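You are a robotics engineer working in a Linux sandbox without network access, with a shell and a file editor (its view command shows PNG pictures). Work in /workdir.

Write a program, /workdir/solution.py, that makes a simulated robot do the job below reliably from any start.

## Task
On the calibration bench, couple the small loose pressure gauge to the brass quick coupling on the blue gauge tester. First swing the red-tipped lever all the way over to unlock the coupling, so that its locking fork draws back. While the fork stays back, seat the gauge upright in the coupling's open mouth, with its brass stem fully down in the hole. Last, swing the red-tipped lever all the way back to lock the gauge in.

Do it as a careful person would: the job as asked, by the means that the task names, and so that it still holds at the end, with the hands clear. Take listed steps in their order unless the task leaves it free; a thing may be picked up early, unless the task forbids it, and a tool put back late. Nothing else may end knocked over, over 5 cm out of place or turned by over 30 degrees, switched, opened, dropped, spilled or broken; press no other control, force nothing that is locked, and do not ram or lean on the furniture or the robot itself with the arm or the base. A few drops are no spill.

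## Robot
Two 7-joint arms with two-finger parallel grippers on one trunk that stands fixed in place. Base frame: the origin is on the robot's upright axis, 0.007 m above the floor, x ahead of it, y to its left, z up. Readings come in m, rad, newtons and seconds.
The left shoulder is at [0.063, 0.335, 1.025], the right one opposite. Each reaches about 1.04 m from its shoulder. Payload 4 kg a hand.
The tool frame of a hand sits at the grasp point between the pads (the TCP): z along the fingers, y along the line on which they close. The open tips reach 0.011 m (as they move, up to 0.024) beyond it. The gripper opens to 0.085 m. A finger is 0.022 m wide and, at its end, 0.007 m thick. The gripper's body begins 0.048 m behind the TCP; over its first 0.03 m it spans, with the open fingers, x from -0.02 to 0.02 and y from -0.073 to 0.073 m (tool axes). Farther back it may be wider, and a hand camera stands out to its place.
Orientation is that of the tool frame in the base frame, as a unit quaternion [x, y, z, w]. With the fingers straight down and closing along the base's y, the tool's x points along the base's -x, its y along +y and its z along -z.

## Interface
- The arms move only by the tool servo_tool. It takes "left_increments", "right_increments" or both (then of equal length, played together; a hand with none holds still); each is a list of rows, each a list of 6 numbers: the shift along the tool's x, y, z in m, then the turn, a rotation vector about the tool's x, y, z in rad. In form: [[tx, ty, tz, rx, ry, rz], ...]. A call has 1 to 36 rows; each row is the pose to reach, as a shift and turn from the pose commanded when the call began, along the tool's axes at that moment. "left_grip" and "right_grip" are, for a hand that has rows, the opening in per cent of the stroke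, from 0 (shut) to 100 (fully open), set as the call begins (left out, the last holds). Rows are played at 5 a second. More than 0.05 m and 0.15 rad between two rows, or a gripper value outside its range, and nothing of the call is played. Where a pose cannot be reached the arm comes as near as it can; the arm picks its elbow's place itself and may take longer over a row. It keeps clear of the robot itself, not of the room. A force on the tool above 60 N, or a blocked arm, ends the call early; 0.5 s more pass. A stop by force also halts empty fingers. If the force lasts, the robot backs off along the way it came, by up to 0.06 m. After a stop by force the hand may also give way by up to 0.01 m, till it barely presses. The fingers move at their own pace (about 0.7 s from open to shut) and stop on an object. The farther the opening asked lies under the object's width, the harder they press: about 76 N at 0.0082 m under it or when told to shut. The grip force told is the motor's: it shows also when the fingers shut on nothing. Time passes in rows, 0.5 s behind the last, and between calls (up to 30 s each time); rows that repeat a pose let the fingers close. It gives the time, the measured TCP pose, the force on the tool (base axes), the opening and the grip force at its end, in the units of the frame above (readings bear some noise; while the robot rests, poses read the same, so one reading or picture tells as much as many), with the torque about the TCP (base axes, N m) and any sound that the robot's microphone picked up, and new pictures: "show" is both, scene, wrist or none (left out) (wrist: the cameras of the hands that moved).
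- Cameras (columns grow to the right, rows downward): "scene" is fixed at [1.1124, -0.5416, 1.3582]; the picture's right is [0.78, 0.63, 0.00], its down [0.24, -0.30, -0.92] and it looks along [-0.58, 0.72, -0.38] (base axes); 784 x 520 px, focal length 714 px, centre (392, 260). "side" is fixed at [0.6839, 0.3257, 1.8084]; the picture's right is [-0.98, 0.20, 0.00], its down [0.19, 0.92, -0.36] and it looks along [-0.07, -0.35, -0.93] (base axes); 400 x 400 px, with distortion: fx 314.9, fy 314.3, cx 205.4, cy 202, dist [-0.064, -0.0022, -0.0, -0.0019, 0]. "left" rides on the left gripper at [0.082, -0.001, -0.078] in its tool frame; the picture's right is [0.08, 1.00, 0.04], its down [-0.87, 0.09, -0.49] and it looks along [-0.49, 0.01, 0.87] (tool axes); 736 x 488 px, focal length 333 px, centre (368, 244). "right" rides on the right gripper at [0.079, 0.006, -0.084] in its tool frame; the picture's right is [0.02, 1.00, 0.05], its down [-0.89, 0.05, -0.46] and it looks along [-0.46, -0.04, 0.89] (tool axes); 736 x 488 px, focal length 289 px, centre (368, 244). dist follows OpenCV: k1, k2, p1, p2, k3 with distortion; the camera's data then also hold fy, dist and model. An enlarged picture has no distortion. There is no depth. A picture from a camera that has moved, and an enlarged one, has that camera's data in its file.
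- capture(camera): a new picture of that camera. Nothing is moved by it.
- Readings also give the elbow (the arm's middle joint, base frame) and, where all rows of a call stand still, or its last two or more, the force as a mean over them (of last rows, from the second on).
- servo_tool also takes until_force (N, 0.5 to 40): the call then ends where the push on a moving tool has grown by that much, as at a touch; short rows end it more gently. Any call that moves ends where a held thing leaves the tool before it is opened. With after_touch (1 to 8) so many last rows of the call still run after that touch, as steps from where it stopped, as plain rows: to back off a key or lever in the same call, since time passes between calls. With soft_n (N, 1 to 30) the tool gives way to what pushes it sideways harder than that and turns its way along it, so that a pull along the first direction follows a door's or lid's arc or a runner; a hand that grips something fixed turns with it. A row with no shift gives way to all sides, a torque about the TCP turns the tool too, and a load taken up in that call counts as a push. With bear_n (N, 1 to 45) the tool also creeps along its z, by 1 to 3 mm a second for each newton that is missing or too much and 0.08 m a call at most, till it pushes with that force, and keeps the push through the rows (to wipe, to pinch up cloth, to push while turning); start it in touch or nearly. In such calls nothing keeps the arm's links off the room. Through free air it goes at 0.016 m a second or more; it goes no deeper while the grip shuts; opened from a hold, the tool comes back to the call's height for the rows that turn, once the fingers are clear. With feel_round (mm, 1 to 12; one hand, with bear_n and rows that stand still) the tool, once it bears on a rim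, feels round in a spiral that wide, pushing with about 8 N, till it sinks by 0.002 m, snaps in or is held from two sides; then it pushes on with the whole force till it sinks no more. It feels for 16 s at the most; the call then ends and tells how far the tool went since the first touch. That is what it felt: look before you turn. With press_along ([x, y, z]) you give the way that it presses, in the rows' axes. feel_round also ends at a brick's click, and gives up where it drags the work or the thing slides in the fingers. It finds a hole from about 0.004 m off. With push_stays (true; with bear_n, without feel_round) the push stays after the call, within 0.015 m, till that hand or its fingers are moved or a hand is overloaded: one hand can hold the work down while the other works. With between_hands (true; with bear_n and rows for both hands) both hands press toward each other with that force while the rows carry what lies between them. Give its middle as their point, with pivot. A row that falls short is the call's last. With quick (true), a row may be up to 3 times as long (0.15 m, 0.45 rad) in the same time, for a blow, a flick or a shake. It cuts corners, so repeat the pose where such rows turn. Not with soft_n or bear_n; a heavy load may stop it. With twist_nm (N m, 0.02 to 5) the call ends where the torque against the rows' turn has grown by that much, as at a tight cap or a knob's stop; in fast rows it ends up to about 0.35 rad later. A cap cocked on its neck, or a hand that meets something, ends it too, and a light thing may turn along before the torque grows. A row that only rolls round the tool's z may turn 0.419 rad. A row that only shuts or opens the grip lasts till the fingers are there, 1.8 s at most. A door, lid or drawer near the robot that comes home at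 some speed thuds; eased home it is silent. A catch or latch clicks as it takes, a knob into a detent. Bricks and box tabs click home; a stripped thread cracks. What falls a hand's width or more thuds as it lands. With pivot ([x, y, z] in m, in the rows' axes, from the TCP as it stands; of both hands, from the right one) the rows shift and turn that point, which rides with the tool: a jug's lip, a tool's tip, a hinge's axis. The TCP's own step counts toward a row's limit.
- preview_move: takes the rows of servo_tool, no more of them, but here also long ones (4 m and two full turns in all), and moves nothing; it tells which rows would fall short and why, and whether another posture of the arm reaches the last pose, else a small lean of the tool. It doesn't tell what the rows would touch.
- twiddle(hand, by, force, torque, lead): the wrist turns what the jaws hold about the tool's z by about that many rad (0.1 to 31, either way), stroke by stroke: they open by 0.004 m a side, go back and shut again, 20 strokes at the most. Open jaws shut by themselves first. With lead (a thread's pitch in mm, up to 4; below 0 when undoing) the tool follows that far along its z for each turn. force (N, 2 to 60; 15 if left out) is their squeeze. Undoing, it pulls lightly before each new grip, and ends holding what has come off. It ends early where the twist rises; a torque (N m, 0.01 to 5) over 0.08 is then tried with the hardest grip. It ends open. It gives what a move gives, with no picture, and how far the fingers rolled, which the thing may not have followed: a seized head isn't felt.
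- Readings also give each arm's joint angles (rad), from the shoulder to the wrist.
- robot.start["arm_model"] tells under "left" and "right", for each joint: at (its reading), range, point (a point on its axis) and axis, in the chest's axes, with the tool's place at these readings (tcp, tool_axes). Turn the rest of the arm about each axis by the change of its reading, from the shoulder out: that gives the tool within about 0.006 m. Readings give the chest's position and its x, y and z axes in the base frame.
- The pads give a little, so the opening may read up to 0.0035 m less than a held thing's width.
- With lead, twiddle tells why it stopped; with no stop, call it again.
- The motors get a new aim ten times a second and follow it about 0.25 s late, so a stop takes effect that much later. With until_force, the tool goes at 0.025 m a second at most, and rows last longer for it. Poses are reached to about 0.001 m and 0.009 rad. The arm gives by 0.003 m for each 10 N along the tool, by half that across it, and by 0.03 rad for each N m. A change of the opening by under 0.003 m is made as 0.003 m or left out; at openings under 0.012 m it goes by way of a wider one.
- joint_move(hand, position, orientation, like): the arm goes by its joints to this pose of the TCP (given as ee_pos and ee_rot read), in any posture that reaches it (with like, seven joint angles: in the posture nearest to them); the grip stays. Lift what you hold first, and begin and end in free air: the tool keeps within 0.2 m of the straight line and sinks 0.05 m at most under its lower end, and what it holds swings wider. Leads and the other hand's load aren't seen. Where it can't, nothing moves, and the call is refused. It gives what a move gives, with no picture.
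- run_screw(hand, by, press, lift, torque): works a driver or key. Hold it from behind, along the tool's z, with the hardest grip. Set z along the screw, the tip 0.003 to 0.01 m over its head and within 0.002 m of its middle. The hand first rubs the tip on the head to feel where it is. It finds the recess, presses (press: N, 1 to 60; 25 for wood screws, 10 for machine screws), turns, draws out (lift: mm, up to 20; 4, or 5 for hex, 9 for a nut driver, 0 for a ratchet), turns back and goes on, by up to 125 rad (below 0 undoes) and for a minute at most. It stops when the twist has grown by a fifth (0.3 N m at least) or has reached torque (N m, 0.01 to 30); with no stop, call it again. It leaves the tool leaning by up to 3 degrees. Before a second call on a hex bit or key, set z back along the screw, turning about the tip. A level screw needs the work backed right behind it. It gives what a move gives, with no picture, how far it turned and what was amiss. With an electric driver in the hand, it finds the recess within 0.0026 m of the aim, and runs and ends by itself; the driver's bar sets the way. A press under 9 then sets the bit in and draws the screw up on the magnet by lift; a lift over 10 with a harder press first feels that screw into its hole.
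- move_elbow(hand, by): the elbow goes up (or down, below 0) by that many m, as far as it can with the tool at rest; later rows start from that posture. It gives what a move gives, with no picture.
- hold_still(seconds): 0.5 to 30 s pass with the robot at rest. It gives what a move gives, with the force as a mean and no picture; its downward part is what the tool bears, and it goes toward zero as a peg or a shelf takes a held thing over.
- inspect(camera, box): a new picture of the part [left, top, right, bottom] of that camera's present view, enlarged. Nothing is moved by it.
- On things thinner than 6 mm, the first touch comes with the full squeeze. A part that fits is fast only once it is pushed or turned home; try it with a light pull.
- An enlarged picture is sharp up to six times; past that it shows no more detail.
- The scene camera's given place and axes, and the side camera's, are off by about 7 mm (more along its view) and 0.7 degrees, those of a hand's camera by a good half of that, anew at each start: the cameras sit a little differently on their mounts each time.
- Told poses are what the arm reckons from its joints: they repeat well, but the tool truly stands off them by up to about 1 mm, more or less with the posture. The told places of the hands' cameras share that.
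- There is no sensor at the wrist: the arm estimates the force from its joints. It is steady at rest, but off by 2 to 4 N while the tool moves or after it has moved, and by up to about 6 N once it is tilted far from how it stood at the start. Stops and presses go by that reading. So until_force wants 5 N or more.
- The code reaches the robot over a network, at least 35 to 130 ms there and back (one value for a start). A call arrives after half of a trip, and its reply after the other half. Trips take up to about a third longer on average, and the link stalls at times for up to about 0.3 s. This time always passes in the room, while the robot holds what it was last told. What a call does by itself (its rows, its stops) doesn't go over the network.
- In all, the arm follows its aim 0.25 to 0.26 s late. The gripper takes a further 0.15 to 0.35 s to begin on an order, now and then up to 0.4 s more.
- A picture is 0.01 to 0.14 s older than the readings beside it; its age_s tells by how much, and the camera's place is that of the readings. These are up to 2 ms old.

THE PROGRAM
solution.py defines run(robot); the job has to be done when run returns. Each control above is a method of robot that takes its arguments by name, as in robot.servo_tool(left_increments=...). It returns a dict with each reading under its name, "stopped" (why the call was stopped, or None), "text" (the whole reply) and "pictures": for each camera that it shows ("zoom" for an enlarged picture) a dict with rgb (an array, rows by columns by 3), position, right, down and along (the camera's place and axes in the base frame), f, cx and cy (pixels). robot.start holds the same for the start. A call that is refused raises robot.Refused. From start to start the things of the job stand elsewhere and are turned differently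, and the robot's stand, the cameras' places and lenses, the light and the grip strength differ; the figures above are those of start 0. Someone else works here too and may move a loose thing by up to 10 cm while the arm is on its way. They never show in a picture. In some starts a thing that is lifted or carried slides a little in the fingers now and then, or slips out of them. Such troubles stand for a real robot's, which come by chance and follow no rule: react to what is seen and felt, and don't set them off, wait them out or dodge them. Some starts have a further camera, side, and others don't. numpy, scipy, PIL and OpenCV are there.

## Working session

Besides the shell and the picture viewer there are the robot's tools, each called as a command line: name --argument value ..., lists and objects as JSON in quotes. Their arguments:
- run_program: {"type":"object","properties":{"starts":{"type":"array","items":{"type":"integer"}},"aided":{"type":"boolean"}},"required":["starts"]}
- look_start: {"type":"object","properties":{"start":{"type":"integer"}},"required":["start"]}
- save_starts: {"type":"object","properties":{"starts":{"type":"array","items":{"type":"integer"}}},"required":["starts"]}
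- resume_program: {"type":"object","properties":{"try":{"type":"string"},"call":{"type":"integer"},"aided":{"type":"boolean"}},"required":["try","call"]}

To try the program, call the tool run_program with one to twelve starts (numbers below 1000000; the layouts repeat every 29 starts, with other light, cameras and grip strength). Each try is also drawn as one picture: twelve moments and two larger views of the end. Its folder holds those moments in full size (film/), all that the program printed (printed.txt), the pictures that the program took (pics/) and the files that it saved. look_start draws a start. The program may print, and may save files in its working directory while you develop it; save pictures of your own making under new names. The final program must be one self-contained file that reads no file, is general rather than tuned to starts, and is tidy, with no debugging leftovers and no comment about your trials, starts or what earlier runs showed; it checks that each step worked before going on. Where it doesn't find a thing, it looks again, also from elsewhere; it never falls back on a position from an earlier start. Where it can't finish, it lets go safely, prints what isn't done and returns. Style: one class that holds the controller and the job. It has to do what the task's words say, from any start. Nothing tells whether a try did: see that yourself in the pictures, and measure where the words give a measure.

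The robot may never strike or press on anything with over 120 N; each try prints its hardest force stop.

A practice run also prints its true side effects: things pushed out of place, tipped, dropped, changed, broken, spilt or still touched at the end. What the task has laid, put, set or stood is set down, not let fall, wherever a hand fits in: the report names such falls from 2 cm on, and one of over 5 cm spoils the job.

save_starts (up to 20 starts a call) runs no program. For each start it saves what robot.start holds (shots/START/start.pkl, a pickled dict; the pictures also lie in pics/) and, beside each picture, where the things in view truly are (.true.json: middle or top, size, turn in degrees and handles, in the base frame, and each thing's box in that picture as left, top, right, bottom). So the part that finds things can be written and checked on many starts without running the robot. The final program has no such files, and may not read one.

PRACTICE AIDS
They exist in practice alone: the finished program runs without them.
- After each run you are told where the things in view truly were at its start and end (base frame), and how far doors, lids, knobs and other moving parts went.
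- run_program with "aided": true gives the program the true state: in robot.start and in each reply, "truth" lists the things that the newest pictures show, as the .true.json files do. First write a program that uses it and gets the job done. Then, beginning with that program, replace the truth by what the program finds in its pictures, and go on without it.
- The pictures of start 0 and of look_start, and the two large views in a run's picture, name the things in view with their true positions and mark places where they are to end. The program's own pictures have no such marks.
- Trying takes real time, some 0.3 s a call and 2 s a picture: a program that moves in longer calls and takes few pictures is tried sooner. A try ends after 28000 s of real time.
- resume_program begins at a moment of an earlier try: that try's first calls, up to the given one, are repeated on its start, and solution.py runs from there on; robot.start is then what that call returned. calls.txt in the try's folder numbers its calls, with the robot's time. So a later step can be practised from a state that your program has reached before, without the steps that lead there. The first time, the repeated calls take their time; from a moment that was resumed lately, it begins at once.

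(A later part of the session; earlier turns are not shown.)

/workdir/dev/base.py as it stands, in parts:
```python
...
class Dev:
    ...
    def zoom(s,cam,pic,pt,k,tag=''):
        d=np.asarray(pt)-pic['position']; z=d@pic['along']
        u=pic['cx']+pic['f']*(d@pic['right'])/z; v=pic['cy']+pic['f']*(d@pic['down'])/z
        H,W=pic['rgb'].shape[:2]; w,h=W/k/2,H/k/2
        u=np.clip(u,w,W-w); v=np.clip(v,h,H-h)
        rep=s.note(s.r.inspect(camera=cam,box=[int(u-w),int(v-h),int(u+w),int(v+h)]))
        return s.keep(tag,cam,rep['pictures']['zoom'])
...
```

run_program --starts '[263,264,265,266,267,268,269,270,271,272,273,274]'

```text
start 263: the program ran to its end; ended at 395 s after 207 calls; force stops 0; side effects: none; picture: runs/048_start263/film.png
truly, at the start (base frame, m): gauge comparator port lock middle [0.855, -0.12, 0.934], turned to 80.0 degrees (shut 0.0, open 80.0); pressure gauge middle [0.714, -0.054, 0.894], turned -121.0 degrees; gauge comparator test port top [0.893, -0.068, 0.943], turned -96.0 degrees; gauge comparator screw pump middle [0.65, 0.058, 0.985], turned to -0.0 degrees (shut 0.0, open 3600.0); temperature probe middle [0.662, -0.35, 0.921], turned -117.0 degrees; temperature probe middle [0.708, -0.393, 0.921], turned -141.0 degrees
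truly, at the end (base frame, m): gauge comparator port lock middle [0.855, -0.12, 0.934], turned to 80.0 degrees (shut 0.0, open 80.0); pressure gauge middle [0.892, -0.067, 0.994], turned -165.0 degrees; gauge comparator test port top [0.893, -0.068, 0.943], turned -96.0 degrees; temperature probe middle [0.662, -0.35, 0.921], turned -117.0 degrees; temperature probe middle [0.692, -0.532, 0.921], turned -94.0 degrees; temperature probe middle [0.708, -0.393, 0.921], turned -141.0 degrees
truly, parts that move: gauge comparator port lock turns from 0 (shut) to 80 (open) degrees: 80 at the start, 0 to 80 on the way, 80 at the end; gauge comparator screw pump turns from 0 (shut) to 3600 (open) degrees: -0 at the start, -0 to -0 on the way, -0 at the end; dry block calibrator power switch turns from 0 (shut) to 56 (open) degrees: -0 at the start, -0 to -0 on the way, -0 at the end; dry block calibrator heat knob turns from 0 (shut) to 120 (open) degrees: 0 at the start, 0 to 0 on the way, 0 at the end; gauge comparator locking fork slides from 0 (shut) to 18 (open) mm: 18 at the start, 0 to 18 on the way, 18 at the end; calibration bench gauges drawer slides from 0 (shut) to 326 (open) mm: 56 at the start, 56 to 56 on the way, 56 at the end; gauge comparator vent valve turns from 0 (shut) to 90 (open) degrees: 0 at the start, 0 to 0 on the way, 0 at the end; calibration bench sensors drawer slides from 0 (shut) to 326 (open) mm: 0 at the start, 0 to 0 on the way, 0 at the end

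start 264: the program ran to its end; ended at 458 s after 225 calls; force stops 0; side effects: none; picture: runs/048_start264/film.png
truly, at the start (base frame, m): gauge comparator port lock middle [0.791, 0.083, 0.938], turned to 80.0 degrees (shut 0.0, open 80.0); pressure gauge middle [0.643, 0.063, 0.898], turned -79.0 degrees; gauge comparator test port top [0.819, 0.141, 0.947], turned -86.0 degrees; gauge comparator screw pump middle [0.558, 0.222, 0.989], turned to -0.0 degrees (shut 0.0, open 3600.0); gauge comparator vent valve middle [0.688, 0.342, 0.915], turned to 0.0 degrees (shut 0.0, open 90.0); temperature probe middle [0.673, -0.18, 0.925], turned -86.0 degrees; temperature probe middle [0.678, -0.25, 0.925], turned -86.0 degrees; temperature probe middle [0.683, -0.32, 0.925], turned -86.0 degrees
truly, at the end (base frame, m): gauge comparator port lock middle [0.791, 0.083, 0.938], turned to 80.0 degrees (shut 0.0, open 80.0); pressure gauge middle [0.819, 0.141, 0.998], turned -16.0 degrees; gauge comparator test port top [0.819, 0.141, 0.947], turned -86.0 degrees; temperature probe middle [0.683, -0.32, 0.925], turned -86.0 degrees; temperature probe middle [0.678, -0.25, 0.925], turned -86.0 degrees; gauge comparator screw pump middle [0.558, 0.222, 0.989], turned to -0.0 degrees (shut 0.0, open 3600.0); temperature probe middle [0.673, -0.18, 0.925], turned -86.0 degrees
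truly, parts that move: gauge comparator port lock turns from 0 (shut) to 80 (open) degrees: 80 at the start, -0 to 80 on the way, 80 at the end; gauge comparator screw pump turns from 0 (shut) to 3600 (open) degrees: -0 at the start, -0 to -0 on the way, -0 at the end; gauge comparator vent valve turns from 0 (shut) to 90 (open) degrees: 0 at the start, 0 to 0 on the way, 0 at the end; dry block calibrator power switch turns from 0 (shut) to 56 (open) degrees: -0 at the start, -0 to -0 on the way, -0 at the end; dry block calibrator heat knob turns from 0 (shut) to 120 (open) degrees: 0 at the start, 0 to 0 on the way, 0 at the end; gauge comparator locking fork slides from 0 (shut) to 18 (open) mm: 18 at the start, 0 to 18 on the way, 18 at the end; calibration bench gauges drawer slides from 0 (shut) to 326 (open) mm: 0 at the start, 0 to 0 on the way, 0 at the end; vibration calibrator power switch turns from 0 (shut) to 56 (open) degrees: -0 at the start, -0 to -0 on the way, -0 at the end

start 265: the program ran to its end; ended at 472 s after 232 calls; force stops 0; side effects: none; picture: runs/048_start265/film.png
truly, at the start (base frame, m): gauge comparator port lock middle [0.887, 0.018, 0.944], turned to 80.0 degrees (shut 0.0, open 80.0); pressure gauge middle [0.847, -0.135, 0.905], turned -41.0 degrees; gauge comparator test port top [0.914, 0.077, 0.954], turned -84.0 degrees; gauge comparator screw pump middle [0.651, 0.151, 0.996], turned to -0.0 degrees (shut 0.0, open 3600.0)
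truly, at the end (base frame, m): gauge comparator port lock middle [0.887, 0.018, 0.944], turned to 80.0 degrees (shut 0.0, open 80.0); pressure gauge middle [0.915, 0.078, 1.005], turned -24.0 degrees; gauge comparator test port top [0.914, 0.077, 0.954], turned -84.0 degrees; temperature probe middle [0.768, -0.387, 0.932], turned -75.0 degrees; temperature probe middle [0.761, -0.315, 0.932], turned -96.0 degrees
truly, parts that move: gauge comparator port lock turns from 0 (shut) to 80 (open) degrees: 80 at the start, -0 to 80 on the way, 80 at the end; gauge comparator screw pump turns from 0 (shut) to 3600 (open) degrees: -0 at the start, -0 to -0 on the way, -0 at the end; dry block calibrator power switch turns from 0 (shut) to 56 (open) degrees: -0 at the start, -0 to -0 on the way, -0 at the end; gauge comparator locking fork slides from 0 (shut) to 18 (open) mm: 18 at the start, -0 to 18 on the way, 18 at the end; dry block calibrator heat knob turns from 0 (shut) to 120 (open) degrees: 0 at the start, 0 to 0 on the way, 0 at the end; calibration bench gauges drawer slides from 0 (shut) to 326 (open) mm: 61 at the start, 61 to 61 on the way, 61 at the end; gauge comparator vent valve turns from 0 (shut) to 90 (open) degrees: 0 at the start, 0 to 0 on the way, 0 at the end; calibration bench sensors drawer slides from 0 (shut) to 326 (open) mm: 0 at the start, 0 to 0 on the way, 0 at the end

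start 266: the program ran to its end; ended at 563 s after 296 calls; force stops 0; side effects: none; picture: runs/048_start266/film.png
truly, at the start (base frame, m): gauge comparator port lock middle [0.902, 0.056, 0.943], turned to 80.0 degrees (shut 0.0, open 80.0); pressure gauge middle [0.908, -0.093, 0.903], turned 143.0 degrees; gauge comparator test port top [0.939, 0.11, 0.952], turned -94.0 degrees; gauge comparator screw pump middle [0.691, 0.227, 0.994], turned to -0.0 degrees (shut 0.0, open 3600.0); temperature probe middle [0.73, -0.145, 0.93], turned -93.0 degrees; temperature probe middle [0.714, -0.247, 0.93], turned -53.0 degrees
truly, at the end (base frame, m): gauge comparator port lock middle [0.902, 0.056, 0.943], turned to 80.0 degrees (shut 0.0, open 80.0); pressure gauge middle [0.938, 0.109, 1.003], turned -145.0 degrees; gauge comparator test port top [0.939, 0.11, 0.952], turned -94.0 degrees; temperature probe middle [0.743, -0.384, 0.93], turned -128.0 degrees; temperature probe middle [0.714, -0.247, 0.93], turned -53.0 degrees; gauge comparator screw pump middle [0.691, 0.227, 0.994], turned to -0.0 degrees (shut 0.0, open 3600.0)
truly, parts that move: gauge comparator port lock turns from 0 (shut) to 80 (open) degrees: 80 at the start, 0 to 80 on the way, 80 at the end; gauge comparator screw pump turns from 0 (shut) to 3600 (open) degrees: -0 at the start, -0 to -0 on the way, -0 at the end; dry block calibrator power switch turns from 0 (shut) to 56 (open) degrees: -0 at the start, -0 to -0 on the way, -0 at the end; dry block calibrator heat knob turns from 0 (shut) to 120 (open) degrees: 0 at the start, 0 to 0 on the way, 0 at the end; gauge comparator locking fork slides from 0 (shut) to 18 (open) mm: 18 at the start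, 0 to 18 on the way, 18 at the end; calibration bench gauges drawer slides from 0 (shut) to 326 (open) mm: 54.8 at the start, 54.8 to 54.8 on the way, 54.8 at the end; gauge comparator vent valve turns from 0 (shut) to 90 (open) degrees: 0 at the start, 0 to 0 on the way, 0 at the end; vibration calibrator power switch turns from 0 (shut) to 56 (open) degrees: -0 at the start, -0 to -0 on the way, -0 at the end

start 267: the program ran to its end; ended at 523 s after 250 calls; force stops 0; side effects: none; picture: runs/048_start267/film.png
truly, at the start (base frame, m): gauge comparator port lock middle [0.836, 0.06, 0.948], turned to 80.0 degrees (shut 0.0, open 80.0); pressure gauge middle [0.698, -0.056, 0.908], turned -92.0 degrees; gauge comparator test port top [0.865, 0.118, 0.957], turned -86.0 degrees; gauge comparator screw pump middle [0.605, 0.201, 1.0], turned to -0.0 degrees (shut 0.0, open 3600.0); temperature probe middle [0.716, -0.203, 0.935], turned -86.0 degrees; gauge comparator vent valve middle [0.736, 0.32, 0.925], turned to 0.0 degrees (shut 0.0, open 90.0); temperature probe middle [0.72, -0.272, 0.935], turned -86.0 degrees
truly, at the end (base frame, m): gauge comparator port lock middle [0.836, 0.06, 0.948], turned to 80.0 degrees (shut 0.0, open 80.0); pressure gauge middle [0.865, 0.118, 1.008], turned 23.0 degrees; gauge comparator test port top [0.865, 0.118, 0.957], turned -86.0 degrees; temperature probe middle [0.725, -0.342, 0.935], turned -86.0 degrees; temperature probe middle [0.72, -0.272, 0.935], turned -86.0 degrees; gauge comparator screw pump middle [0.605, 0.201, 1.0], turned to -0.0 degrees (shut 0.0, open 3600.0); temperature probe middle [0.716, -0.203, 0.935], turned -86.0 degrees
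truly, parts that move: gauge comparator port lock turns from 0 (shut) to 80 (open) degrees: 80 at the start, -0 to 80 on the way, 80 at the end; gauge comparator screw pump turns from 0 (shut) to 3600 (open) degrees: -0 at the start, -0 to -0 on the way, -0 at the end; gauge comparator vent valve turns from 0 (shut) to 90 (open) degrees: 0 at the start, 0 to 0 on the way, 0 at the end; dry block calibrator power switch turns from 0 (shut) to 56 (open) degrees: -0 at the start, -0 to -0 on the way, -0 at the end; dry block calibrator heat knob turns from 0 (shut) to 120 (open) degrees: 0 at the start, 0 to 0 on the way, 0 at the end; gauge comparator locking fork slides from 0 (shut) to 18 (open) mm: 18 at the start, -0 to 18 on the way, 18 at the end; calibration bench gauges drawer slides from 0 (shut) to 326 (open) mm: 0 at the start, 0 to 0 on the way, 0 at the end; calibration bench sensors drawer slides from 0 (shut) to 326 (open) mm: 0 at the start, 0 to 0 on the way, 0 at the end

start 268: the program ran to its end; ended at 331 s after 176 calls; force stops 0; side effects: none; picture: runs/048_start268/film.png
truly, at the start (base frame, m): gauge comparator port lock middle [0.798, 0.006, 0.937], turned to 80.0 degrees (shut 0.0, open 80.0); pressure gauge middle [0.591, -0.194, 0.897], turned 124.0 degrees; gauge comparator test port top [0.827, 0.064, 0.946], turned -86.0 degrees; gauge comparator screw pump middle [0.566, 0.146, 0.988], turned to -0.0 degrees (shut 0.0, open 3600.0); temperature probe middle [0.684, -0.225, 0.924], turned -47.0 degrees
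truly, at the end (base frame, m): gauge comparator port lock middle [0.798, 0.006, 0.937], turned to 80.0 degrees (shut 0.0, open 80.0); pressure gauge middle [0.826, 0.064, 0.997], turned 164.0 degrees; gauge comparator test port top [0.827, 0.064, 0.946], turned -86.0 degrees; temperature probe middle [0.687, -0.397, 0.924], turned -86.0 degrees; temperature probe middle [0.701, -0.329, 0.924], turned -114.0 degrees; temperature probe middle [0.684, -0.225, 0.924], turned -47.0 degrees
truly, parts that move: gauge comparator port lock turns from 0 (shut) to 80 (open) degrees: 80 at the start, 0 to 80 on the way, 80 at the end; gauge comparator screw pump turns from 0 (shut) to 3600 (open) degrees: -0 at the start, -0 to -0 on the way, -0 at the end; gauge comparator vent valve turns from 0 (shut) to 90 (open) degrees: 0 at the start, 0 to 0 on the way, 0 at the end; dry block calibrator power switch turns from 0 (shut) to 56 (open) degrees: -0 at the start, -0 to -0 on the way, -0 at the end; dry block calibrator heat knob turns from 0 (shut) to 120 (open) degrees: 0 at the start, 0 to 0 on the way, 0 at the end; gauge comparator locking fork slides from 0 (shut) to 18 (open) mm: 18 at the start, 0 to 18 on the way, 18 at the end; calibration bench gauges drawer slides from 0 (shut) to 326 (open) mm: 0 at the start, 0 to 0 on the way, 0 at the end; calibration bench adaptors drawer slides from 0 (shut) to 326 (open) mm: 46.4 at the start, 46.4 to 46.4 on the way, 46.4 at the end

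start 269: the program ran to its end; ended at 360 s after 198 calls; force stops 0; side effects: none; picture: runs/048_start269/film.png
truly, at the start (base frame, m): gauge comparator port lock middle [0.86, 0.025, 0.94], turned to 80.0 degrees (shut 0.0, open 80.0); pressure gauge middle [0.732, -0.092, 0.9], turned 22.0 degrees; gauge comparator test port top [0.894, 0.08, 0.949], turned -91.0 degrees; gauge comparator screw pump middle [0.64, 0.184, 0.991], turned to -0.0 degrees (shut 0.0, open 3600.0); temperature probe middle [0.709, -0.177, 0.927], turned -61.0 degrees; temperature probe middle [0.696, -0.298, 0.927], turned -106.0 degrees
truly, at the end (base frame, m): gauge comparator port lock middle [0.86, 0.025, 0.94], turned to 80.0 degrees (shut 0.0, open 80.0); pressure gauge middle [0.893, 0.079, 1.0], turned 88.0 degrees; gauge comparator test port top [0.894, 0.08, 0.949], turned -91.0 degrees; temperature probe middle [0.723, -0.402, 0.927], turned -70.0 degrees; temperature probe middle [0.696, -0.298, 0.927], turned -106.0 degrees; gauge comparator screw pump middle [0.64, 0.184, 0.991], turned to -0.0 degrees (shut 0.0, open 3600.0)
truly, parts that move: gauge comparator port lock turns from 0 (shut) to 80 (open) degrees: 80 at the start, -0 to 80 on the way, 80 at the end; gauge comparator screw pump turns from 0 (shut) to 3600 (open) degrees: -0 at the start, -0 to -0 on the way, -0 at the end; dry block calibrator power switch turns from 0 (shut) to 56 (open) degrees: -0 at the start, -0 to -0 on the way, -0 at the end; dry block calibrator heat knob turns from 0 (shut) to 120 (open) degrees: 0 at the start, 0 to 0 on the way, 0 at the end; gauge comparator locking fork slides from 0 (shut) to 18 (open) mm: 18 at the start, -0 to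 18 on the way, 18 at the end; calibration bench gauges drawer slides from 0 (shut) to 326 (open) mm: 54.6 at the start, 54.6 to 54.6 on the way, 54.6 at the end; gauge comparator vent valve turns from 0 (shut) to 90 (open) degrees: 0 at the start, 0 to 0 on the way, 0 at the end; calibration bench sensors drawer slides from 0 (shut) to 326 (open) mm: 0 at the start, 0 to 0 on the way, 0 at the end

start 270: the program ran to its end; ended at 425 s after 214 calls; force stops 0; side effects: none; picture: runs/048_start270/film.png
truly, at the start (base frame, m): gauge comparator port lock middle [0.821, 0.033, 0.944], turned to 80.0 degrees (shut 0.0, open 80.0); pressure gauge middle [0.631, 0.04, 0.904], turned 38.0 degrees; gauge comparator test port top [0.848, 0.092, 0.953], turned -84.0 degrees; gauge comparator screw pump middle [0.585, 0.167, 0.995], turned to -0.0 degrees (shut 0.0, open 3600.0); temperature probe middle [0.709, -0.233, 0.931], turned -84.0 degrees
truly, at the end (base frame, m): gauge comparator port lock middle [0.821, 0.033, 0.944], turned to 80.0 degrees (shut 0.0, open 80.0); pressure gauge middle [0.847, 0.092, 1.004], turned 26.0 degrees; gauge comparator test port top [0.848, 0.092, 0.953], turned -84.0 degrees; temperature probe middle [0.722, -0.372, 0.931], turned -84.0 degrees; temperature probe middle [0.715, -0.303, 0.931], turned -84.0 degrees; temperature probe middle [0.709, -0.233, 0.931], turned -84.0 degrees; gauge comparator screw pump middle [0.585, 0.167, 0.995], turned to -0.0 degrees (shut 0.0, open 3600.0)
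truly, parts that move: gauge comparator port lock turns from 0 (shut) to 80 (open) degrees: 80 at the start, -0 to 80 on the way, 80 at the end; gauge comparator screw pump turns from 0 (shut) to 3600 (open) degrees: -0 at the start, -0 to -0 on the way, -0 at the end; gauge comparator vent valve turns from 0 (shut) to 90 (open) degrees: 0 at the start, 0 to 0 on the way, 0 at the end; dry block calibrator power switch turns from 0 (shut) to 56 (open) degrees: -0 at the start, -0 to -0 on the way, -0 at the end; dry block calibrator heat knob turns from 0 (shut) to 120 (open) degrees: 0 at the start, 0 to 0 on the way, 0 at the end; gauge comparator locking fork slides from 0 (shut) to 18 (open) mm: 18 at the start, -0 to 18 on the way, 18 at the end; vibration calibrator power switch turns from 0 (shut) to 56 (open) degrees: -0 at the start, -0 to -0 on the way, -0 at the end; calibration bench gauges drawer slides from 0 (shut) to 326 (open) mm: 0 at the start, 0 to 0 on the way, 0 at the end

start 271: the program ran to its end; ended at 389 s after 194 calls; force stops 0; side effects: none; picture: runs/048_start271/film.png
truly, at the start (base frame, m): gauge comparator port lock middle [0.816, -0.02, 0.95], turned to 80.0 degrees (shut 0.0, open 80.0); pressure gauge middle [0.657, -0.069, 0.91], turned -4.0 degrees; gauge comparator test port top [0.853, 0.034, 0.959], turned -94.0 degrees; temperature probe middle [0.659, -0.262, 0.937], turned -94.0 degrees; gauge comparator screw pump middle [0.606, 0.153, 1.001], turned to -0.0 degrees (shut 0.0, open 3600.0); temperature probe middle [0.653, -0.332, 0.937], turned -94.0 degrees; temperature probe middle [0.648, -0.402, 0.937], turned -94.0 degrees; dry block calibrator power switch middle [0.779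, -0.3, 0.909], turned to -0.0 degrees (shut 0.0, open 56.0)
truly, at the end (base frame, m): gauge comparator port lock middle [0.816, -0.02, 0.95], turned to 79.8 degrees (shut 0.0, open 80.0); pressure gauge middle [0.852, 0.034, 1.01], turned -24.0 degrees; gauge comparator test port top [0.853, 0.034, 0.959], turned -94.0 degrees; temperature probe middle [0.648, -0.402, 0.937], turned -94.0 degrees; temperature probe middle [0.653, -0.332, 0.937], turned -94.0 degrees; temperature probe middle [0.659, -0.262, 0.937], turned -94.0 degrees; gauge comparator screw pump middle [0.606, 0.153, 1.001], turned to -0.0 degrees (shut 0.0, open 3600.0)
truly, parts that move: gauge comparator port lock turns from 0 (shut) to 80 (open) degrees: 80 at the start, 0 to 80 on the way, 79.8 at the end; gauge comparator screw pump turns from 0 (shut) to 3600 (open) degrees: -0 at the start, -0 to -0 on the way, -0 at the end; dry block calibrator power switch turns from 0 (shut) to 56 (open) degrees: -0 at the start, -0 to -0 on the way, -0 at the end; dry block calibrator heat knob turns from 0 (shut) to 120 (open) degrees: 0 at the start, 0 to 0 on the way, 0 at the end; gauge comparator locking fork slides from 0 (shut) to 18 (open) mm: 18 at the start, 0 to 18 on the way, 18 at the end; gauge comparator vent valve turns from 0 (shut) to 90 (open) degrees: 0 at the start, 0 to 0 on the way, 0 at the end; calibration bench gauges drawer slides from 0 (shut) to 326 (open) mm: 0 at the start, 0 to 0 on the way, 0 at the end; calibration bench sensors drawer slides from 0 (shut) to 326 (open) mm: -0 at the start, -0 to -0 on the way, -0 at the end

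start 272: the program ran to its end; ended at 404 s after 193 calls; force stops 0; side effects: none; picture: runs/048_start272/film.png
truly, at the start (base frame, m): gauge comparator port lock middle [0.775, 0.052, 0.938], turned to 80.0 degrees (shut 0.0, open 80.0); pressure gauge middle [0.612, -0.091, 0.899], turned -178.0 degrees; gauge comparator test port top [0.804, 0.11, 0.948], turned -87.0 degrees; gauge comparator screw pump middle [0.544, 0.194, 0.99], turned to -0.0 degrees (shut 0.0, open 3600.0); temperature probe middle [0.653, -0.21, 0.926], turned -87.0 degrees; gauge comparator vent valve middle [0.676, 0.312, 0.916], turned to 0.0 degrees (shut 0.0, open 90.0); temperature probe middle [0.657, -0.28, 0.926], turned -87.0 degrees; temperature probe middle [0.661, -0.35, 0.926], turned -87.0 degrees
truly, at the end (base frame, m): gauge comparator port lock middle [0.775, 0.052, 0.938], turned to 80.0 degrees (shut 0.0, open 80.0); pressure gauge middle [0.805, 0.11, 0.999], turned 163.0 degrees; gauge comparator test port top [0.804, 0.11, 0.948], turned -87.0 degrees; temperature probe middle [0.661, -0.35, 0.926], turned -87.0 degrees; temperature probe middle [0.657, -0.28, 0.926], turned -87.0 degrees; temperature probe middle [0.653, -0.21, 0.926], turned -87.0 degrees; gauge comparator screw pump middle [0.544, 0.194, 0.99], turned to -0.0 degrees (shut 0.0, open 3600.0)
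truly, parts that move: gauge comparator port lock turns from 0 (shut) to 80 (open) degrees: 80 at the start, 0 to 80 on the way, 80 at the end; gauge comparator screw pump turns from 0 (shut) to 3600 (open) degrees: -0 at the start, -0 to -0 on the way, -0 at the end; gauge comparator vent valve turns from 0 (shut) to 90 (open) degrees: 0 at the start, 0 to 0 on the way, 0 at the end; dry block calibrator power switch turns from 0 (shut) to 56 (open) degrees: -0 at the start, -0 to -0 on the way, -0 at the end; dry block calibrator heat knob turns from 0 (shut) to 120 (open) degrees: 0 at the start, 0 to 0 on the way, 0 at the end; gauge comparator locking fork slides from 0 (shut) to 18 (open) mm: 18 at the start, 0 to 18 on the way, 18 at the end; calibration bench gauges drawer slides from 0 (shut) to 326 (open) mm: 0 at the start, 0 to 0 on the way, 0 at the end; vibration calibrator power switch turns from 0 (shut) to 56 (open) degrees: -0 at the start, -0 to -0 on the way, -0 at the end

start 273: the program ran to its end; ended at 396 s after 208 calls; force stops 0; side effects: none; picture: runs/048_start273/film.png
truly, at the start (base frame, m): gauge comparator port lock middle [0.802, 0.116, 0.947], turned to 80.0 degrees (shut 0.0, open 80.0); pressure gauge middle [0.782, -0.116, 0.907], turned 107.0 degrees; gauge comparator test port top [0.828, 0.175, 0.956], turned -84.0 degrees; gauge comparator screw pump middle [0.564, 0.247, 0.998], turned to -0.0 degrees (shut 0.0, open 3600.0); temperature probe middle [0.667, -0.194, 0.934], turned -40.0 degrees; temperature probe middle [0.712, -0.121, 0.934], turned -59.0 degrees; temperature probe middle [0.707, -0.291, 0.934], turned -84.0 degrees
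truly, at the end (base frame, m): gauge comparator port lock middle [0.802, 0.116, 0.947], turned to 80.0 degrees (shut 0.0, open 80.0); pressure gauge middle [0.828, 0.174, 1.007], turned 176.0 degrees; gauge comparator test port top [0.828, 0.175, 0.956], turned -84.0 degrees; gauge comparator screw pump middle [0.564, 0.247, 0.998], turned to -0.0 degrees (shut 0.0, open 3600.0); temperature probe middle [0.707, -0.291, 0.934], turned -84.0 degrees; temperature probe middle [0.667, -0.194, 0.934], turned -40.0 degrees
truly, parts that move: gauge comparator port lock turns from 0 (shut) to 80 (open) degrees: 80 at the start, -0 to 80 on the way, 80 at the end; gauge comparator screw pump turns from 0 (shut) to 3600 (open) degrees: -0 at the start, -0 to -0 on the way, -0 at the end; gauge comparator vent valve turns from 0 (shut) to 90 (open) degrees: 0 at the start, 0 to 0 on the way, 0 at the end; dry block calibrator power switch turns from 0 (shut) to 56 (open) degrees: -0 at the start, -0 to -0 on the way, -0 at the end; dry block calibrator heat knob turns from 0 (shut) to 120 (open) degrees: 0 at the start, 0 to 0 on the way, 0 at the end; gauge comparator locking fork slides from 0 (shut) to 18 (open) mm: 18 at the start, -0 to 18 on the way, 18 at the end; calibration bench gauges drawer slides from 0 (shut) to 326 (open) mm: 0 at the start, 0 to 0 on the way, 0 at the end; calibration bench sensors drawer slides from 0 (shut) to 326 (open) mm: 45.4 at the start, 45.4 to 45.4 on the way, 45.4 at the end

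start 274: the program ran to its end; ended at 446 s after 229 calls; force stops 0; side effects: none; picture: runs/048_start274/film.png
truly, at the start (base frame, m): gauge comparator port lock middle [0.884, 0.0, 0.948], turned to 80.0 degrees (shut 0.0, open 80.0); pressure gauge middle [0.955, -0.173, 0.908], turned -135.0 degrees; gauge comparator test port top [0.918, 0.055, 0.957], turned -92.0 degrees; temperature probe middle [0.715, -0.207, 0.935], turned -125.0 degrees; gauge comparator screw pump middle [0.666, 0.163, 0.999], turned to -0.0 degrees (shut 0.0, open 3600.0); temperature probe middle [0.762, -0.314, 0.935], turned -100.0 degrees; temperature probe middle [0.735, -0.39, 0.935], turned -92.0 degrees
truly, at the end (base frame, m): gauge comparator port lock middle [0.884, 0.0, 0.948], turned to 80.0 degrees (shut 0.0, open 80.0); pressure gauge middle [0.918, 0.056, 1.008], turned -111.0 degrees; gauge comparator test port top [0.918, 0.055, 0.957], turned -92.0 degrees; temperature probe middle [0.735, -0.39, 0.935], turned -92.0 degrees; temperature probe middle [0.762, -0.314, 0.935], turned -100.0 degrees
truly, parts that move: gauge comparator port lock turns from 0 (shut) to 80 (open) degrees: 80 at the start, -0 to 80 on the way, 80 at the end; gauge comparator screw pump turns from 0 (shut) to 3600 (open) degrees: -0 at the start, -0 to -0 on the way, -0 at the end; dry block calibrator power switch turns from 0 (shut) to 56 (open) degrees: -0 at the start, -0 to -0 on the way, -0 at the end; dry block calibrator heat knob turns from 0 (shut) to 120 (open) degrees: 0 at the start, 0 to 0 on the way, 0 at the end; gauge comparator locking fork slides from 0 (shut) to 18 (open) mm: 18 at the start, -0 to 18 on the way, 18 at the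 end; gauge comparator vent valve turns from 0 (shut) to 90 (open) degrees: 0 at the start, 0 to 0 on the way, 0 at the end; calibration bench gauges drawer slides from 0 (shut) to 326 (open) mm: 0 at the start, 0 to 0 on the way, 0 at the end; calibration bench sensors drawer slides from 0 (shut) to 326 (open) mm: 43.8 at the start, 43.8 to 43.8 on the way, 43.8 at the end
```

```bash
cd /workdir; for d in runs/048_*; do echo "$d printed:$(wc -c < $d/printed.txt) inspects:$(grep -c inspect $d/calls.txt) capture calls: $(grep capture $d/calls.txt | cut -d' ' -f1 | tr '\n' ' ')"; done; md5sum solution.py dev/final_v3.py
```

```text
runs/048_start263 printed:0 inspects:27 capture calls: 7 8 13 16 20 24 28 
runs/048_start264 printed:0 inspects:27 capture calls: 7 8 13 16 20 24 28 
runs/048_start265 printed:0 inspects:27 capture calls: 7 8 13 16 20 24 27 
runs/048_start266 printed:0 inspects:32 capture calls: 7 8 13 16 20 24 27 113 116 120 124 128 157 160 164 168 171 
runs/048_start267 printed:0 inspects:28 capture calls: 7 8 13 16 20 23 28 120 123 127 131 134 
runs/048_start268 printed:0 inspects:25 capture calls: 7 8 13 16 20 24 28 
runs/048_start269 printed:0 inspects:27 capture calls: 7 8 13 16 19 23 26 
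runs/048_start270 printed:0 inspects:27 capture calls: 7 8 13 16 20 23 28 
runs/048_start271 printed:0 inspects:25 capture calls: 7 8 13 16 20 24 28 
runs/048_start272 printed:0 inspects:25 capture calls: 7 8 13 16 20 23 27 
runs/048_start273 printed:0 inspects:27 capture calls: 7 8 13 16 20 25 29 
runs/048_start274 printed:0 inspects:27 capture calls: 7 8 13 16 20 23 28 
8cbe8f1dd98c702b43b48f918181d1d9  solution.py
8cbe8f1dd98c702b43b48f918181d1d9  dev/final_v3.py
```

```bash
cd /workdir; cat > /tmp/m.py <<'E'
import cv2, glob, numpy as np, sys
ims=[]
for s,a,b in ((266,12,24), (267,12,18)):
    fs = sorted(glob.glob(f'runs/048_start{s}/pics/*zoom.png'))[a:b]
    for f in fs:
        im=cv2.resize(cv2.imread(f),(280,186),interpolation=cv2.INTER_AREA); cv2.putText(im,f"{s}:{f.split('/')[-1][:3]}",(3,16),0,.55,(0,255,255),2); ims.append(im)
cv2.imwrite('v/z.png', np.vstack([np.hstack(ims[i:i+6]) for i in range(0,len(ims),6)]))
E
python3 /tmp/m.py; sed -n '97,113p;140,157p' runs/048_start266/calls.txt | paste - - - -; echo; sed -n '104,120p' runs/048_start267/calls.txt | paste - - - -
```

```text
97 194.1 s move_elbow	98 196.3 s servo_tool	99 196.4 s preview_move	100 196.4 s inspect
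101 199.9 s servo_tool	102 202.3 s servo_tool	103 203.8 s servo_tool	104 205.4 s servo_tool
105 207.8 s servo_tool	106 210.0 s servo_tool	107 212.1 s servo_tool	108 214.3 s servo_tool
109 216.3 s servo_tool	110 216.4 s preview_move	111 218.9 s servo_tool	112 221.1 s servo_tool
113 221.2 s capture	140 267.2 s servo_tool	141 269.1 s servo_tool	142 270.9 s servo_tool
143 271.0 s preview_move	144 271.1 s inspect	145 274.5 s servo_tool	146 276.5 s servo_tool
147 278.6 s servo_tool	148 280.2 s servo_tool	149 282.6 s servo_tool	150 284.6 s servo_tool
151 286.6 s servo_tool	152 288.5 s servo_tool	153 290.5 s servo_tool	154 290.6 s preview_move
155 293.0 s servo_tool	156 295.2 s servo_tool	157 295.3 s capture	

104 222.3 s servo_tool	105 224.3 s servo_tool	106 224.5 s preview_move	107 224.6 s inspect
108 227.9 s servo_tool	109 230.0 s servo_tool	110 231.4 s servo_tool	111 233.6 s servo_tool
112 236.0 s servo_tool	113 238.1 s servo_tool	114 240.2 s servo_tool	115 242.2 s servo_tool
116 244.2 s servo_tool	117 244.4 s preview_move	118 246.5 s servo_tool	119 248.5 s servo_tool
120 248.7 s capture			
```

View /workdir/v/z.png

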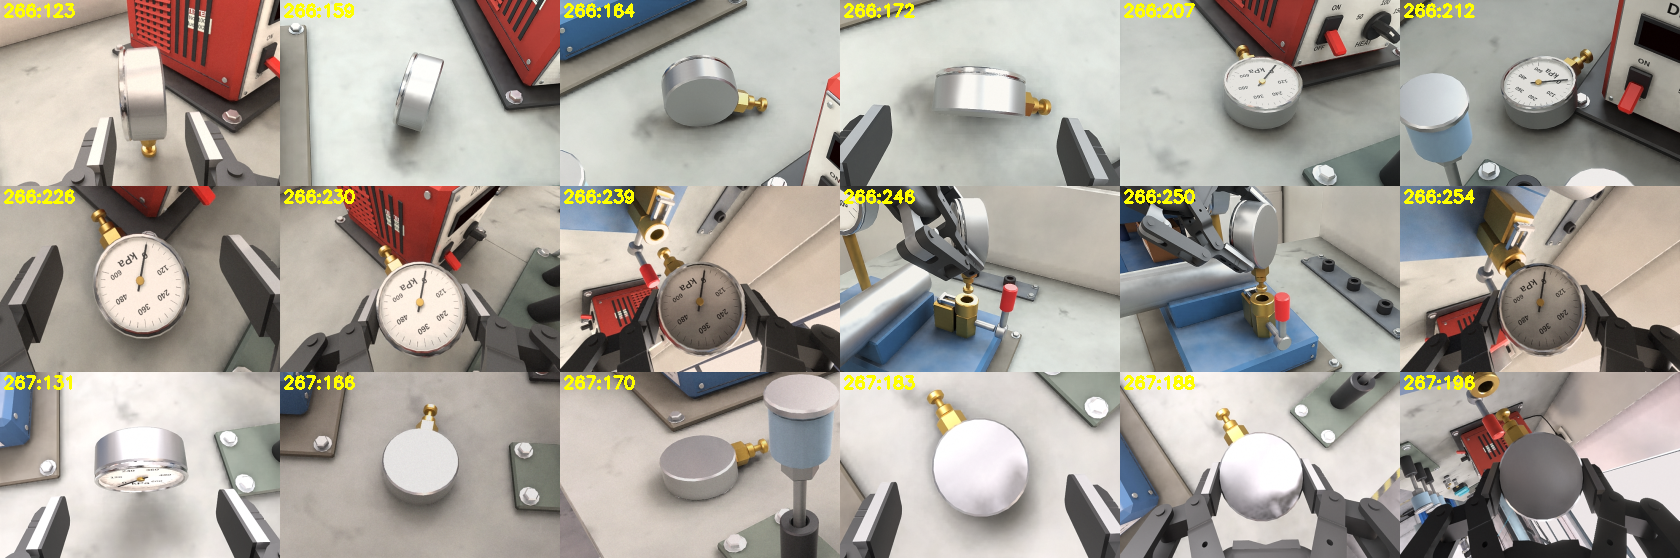

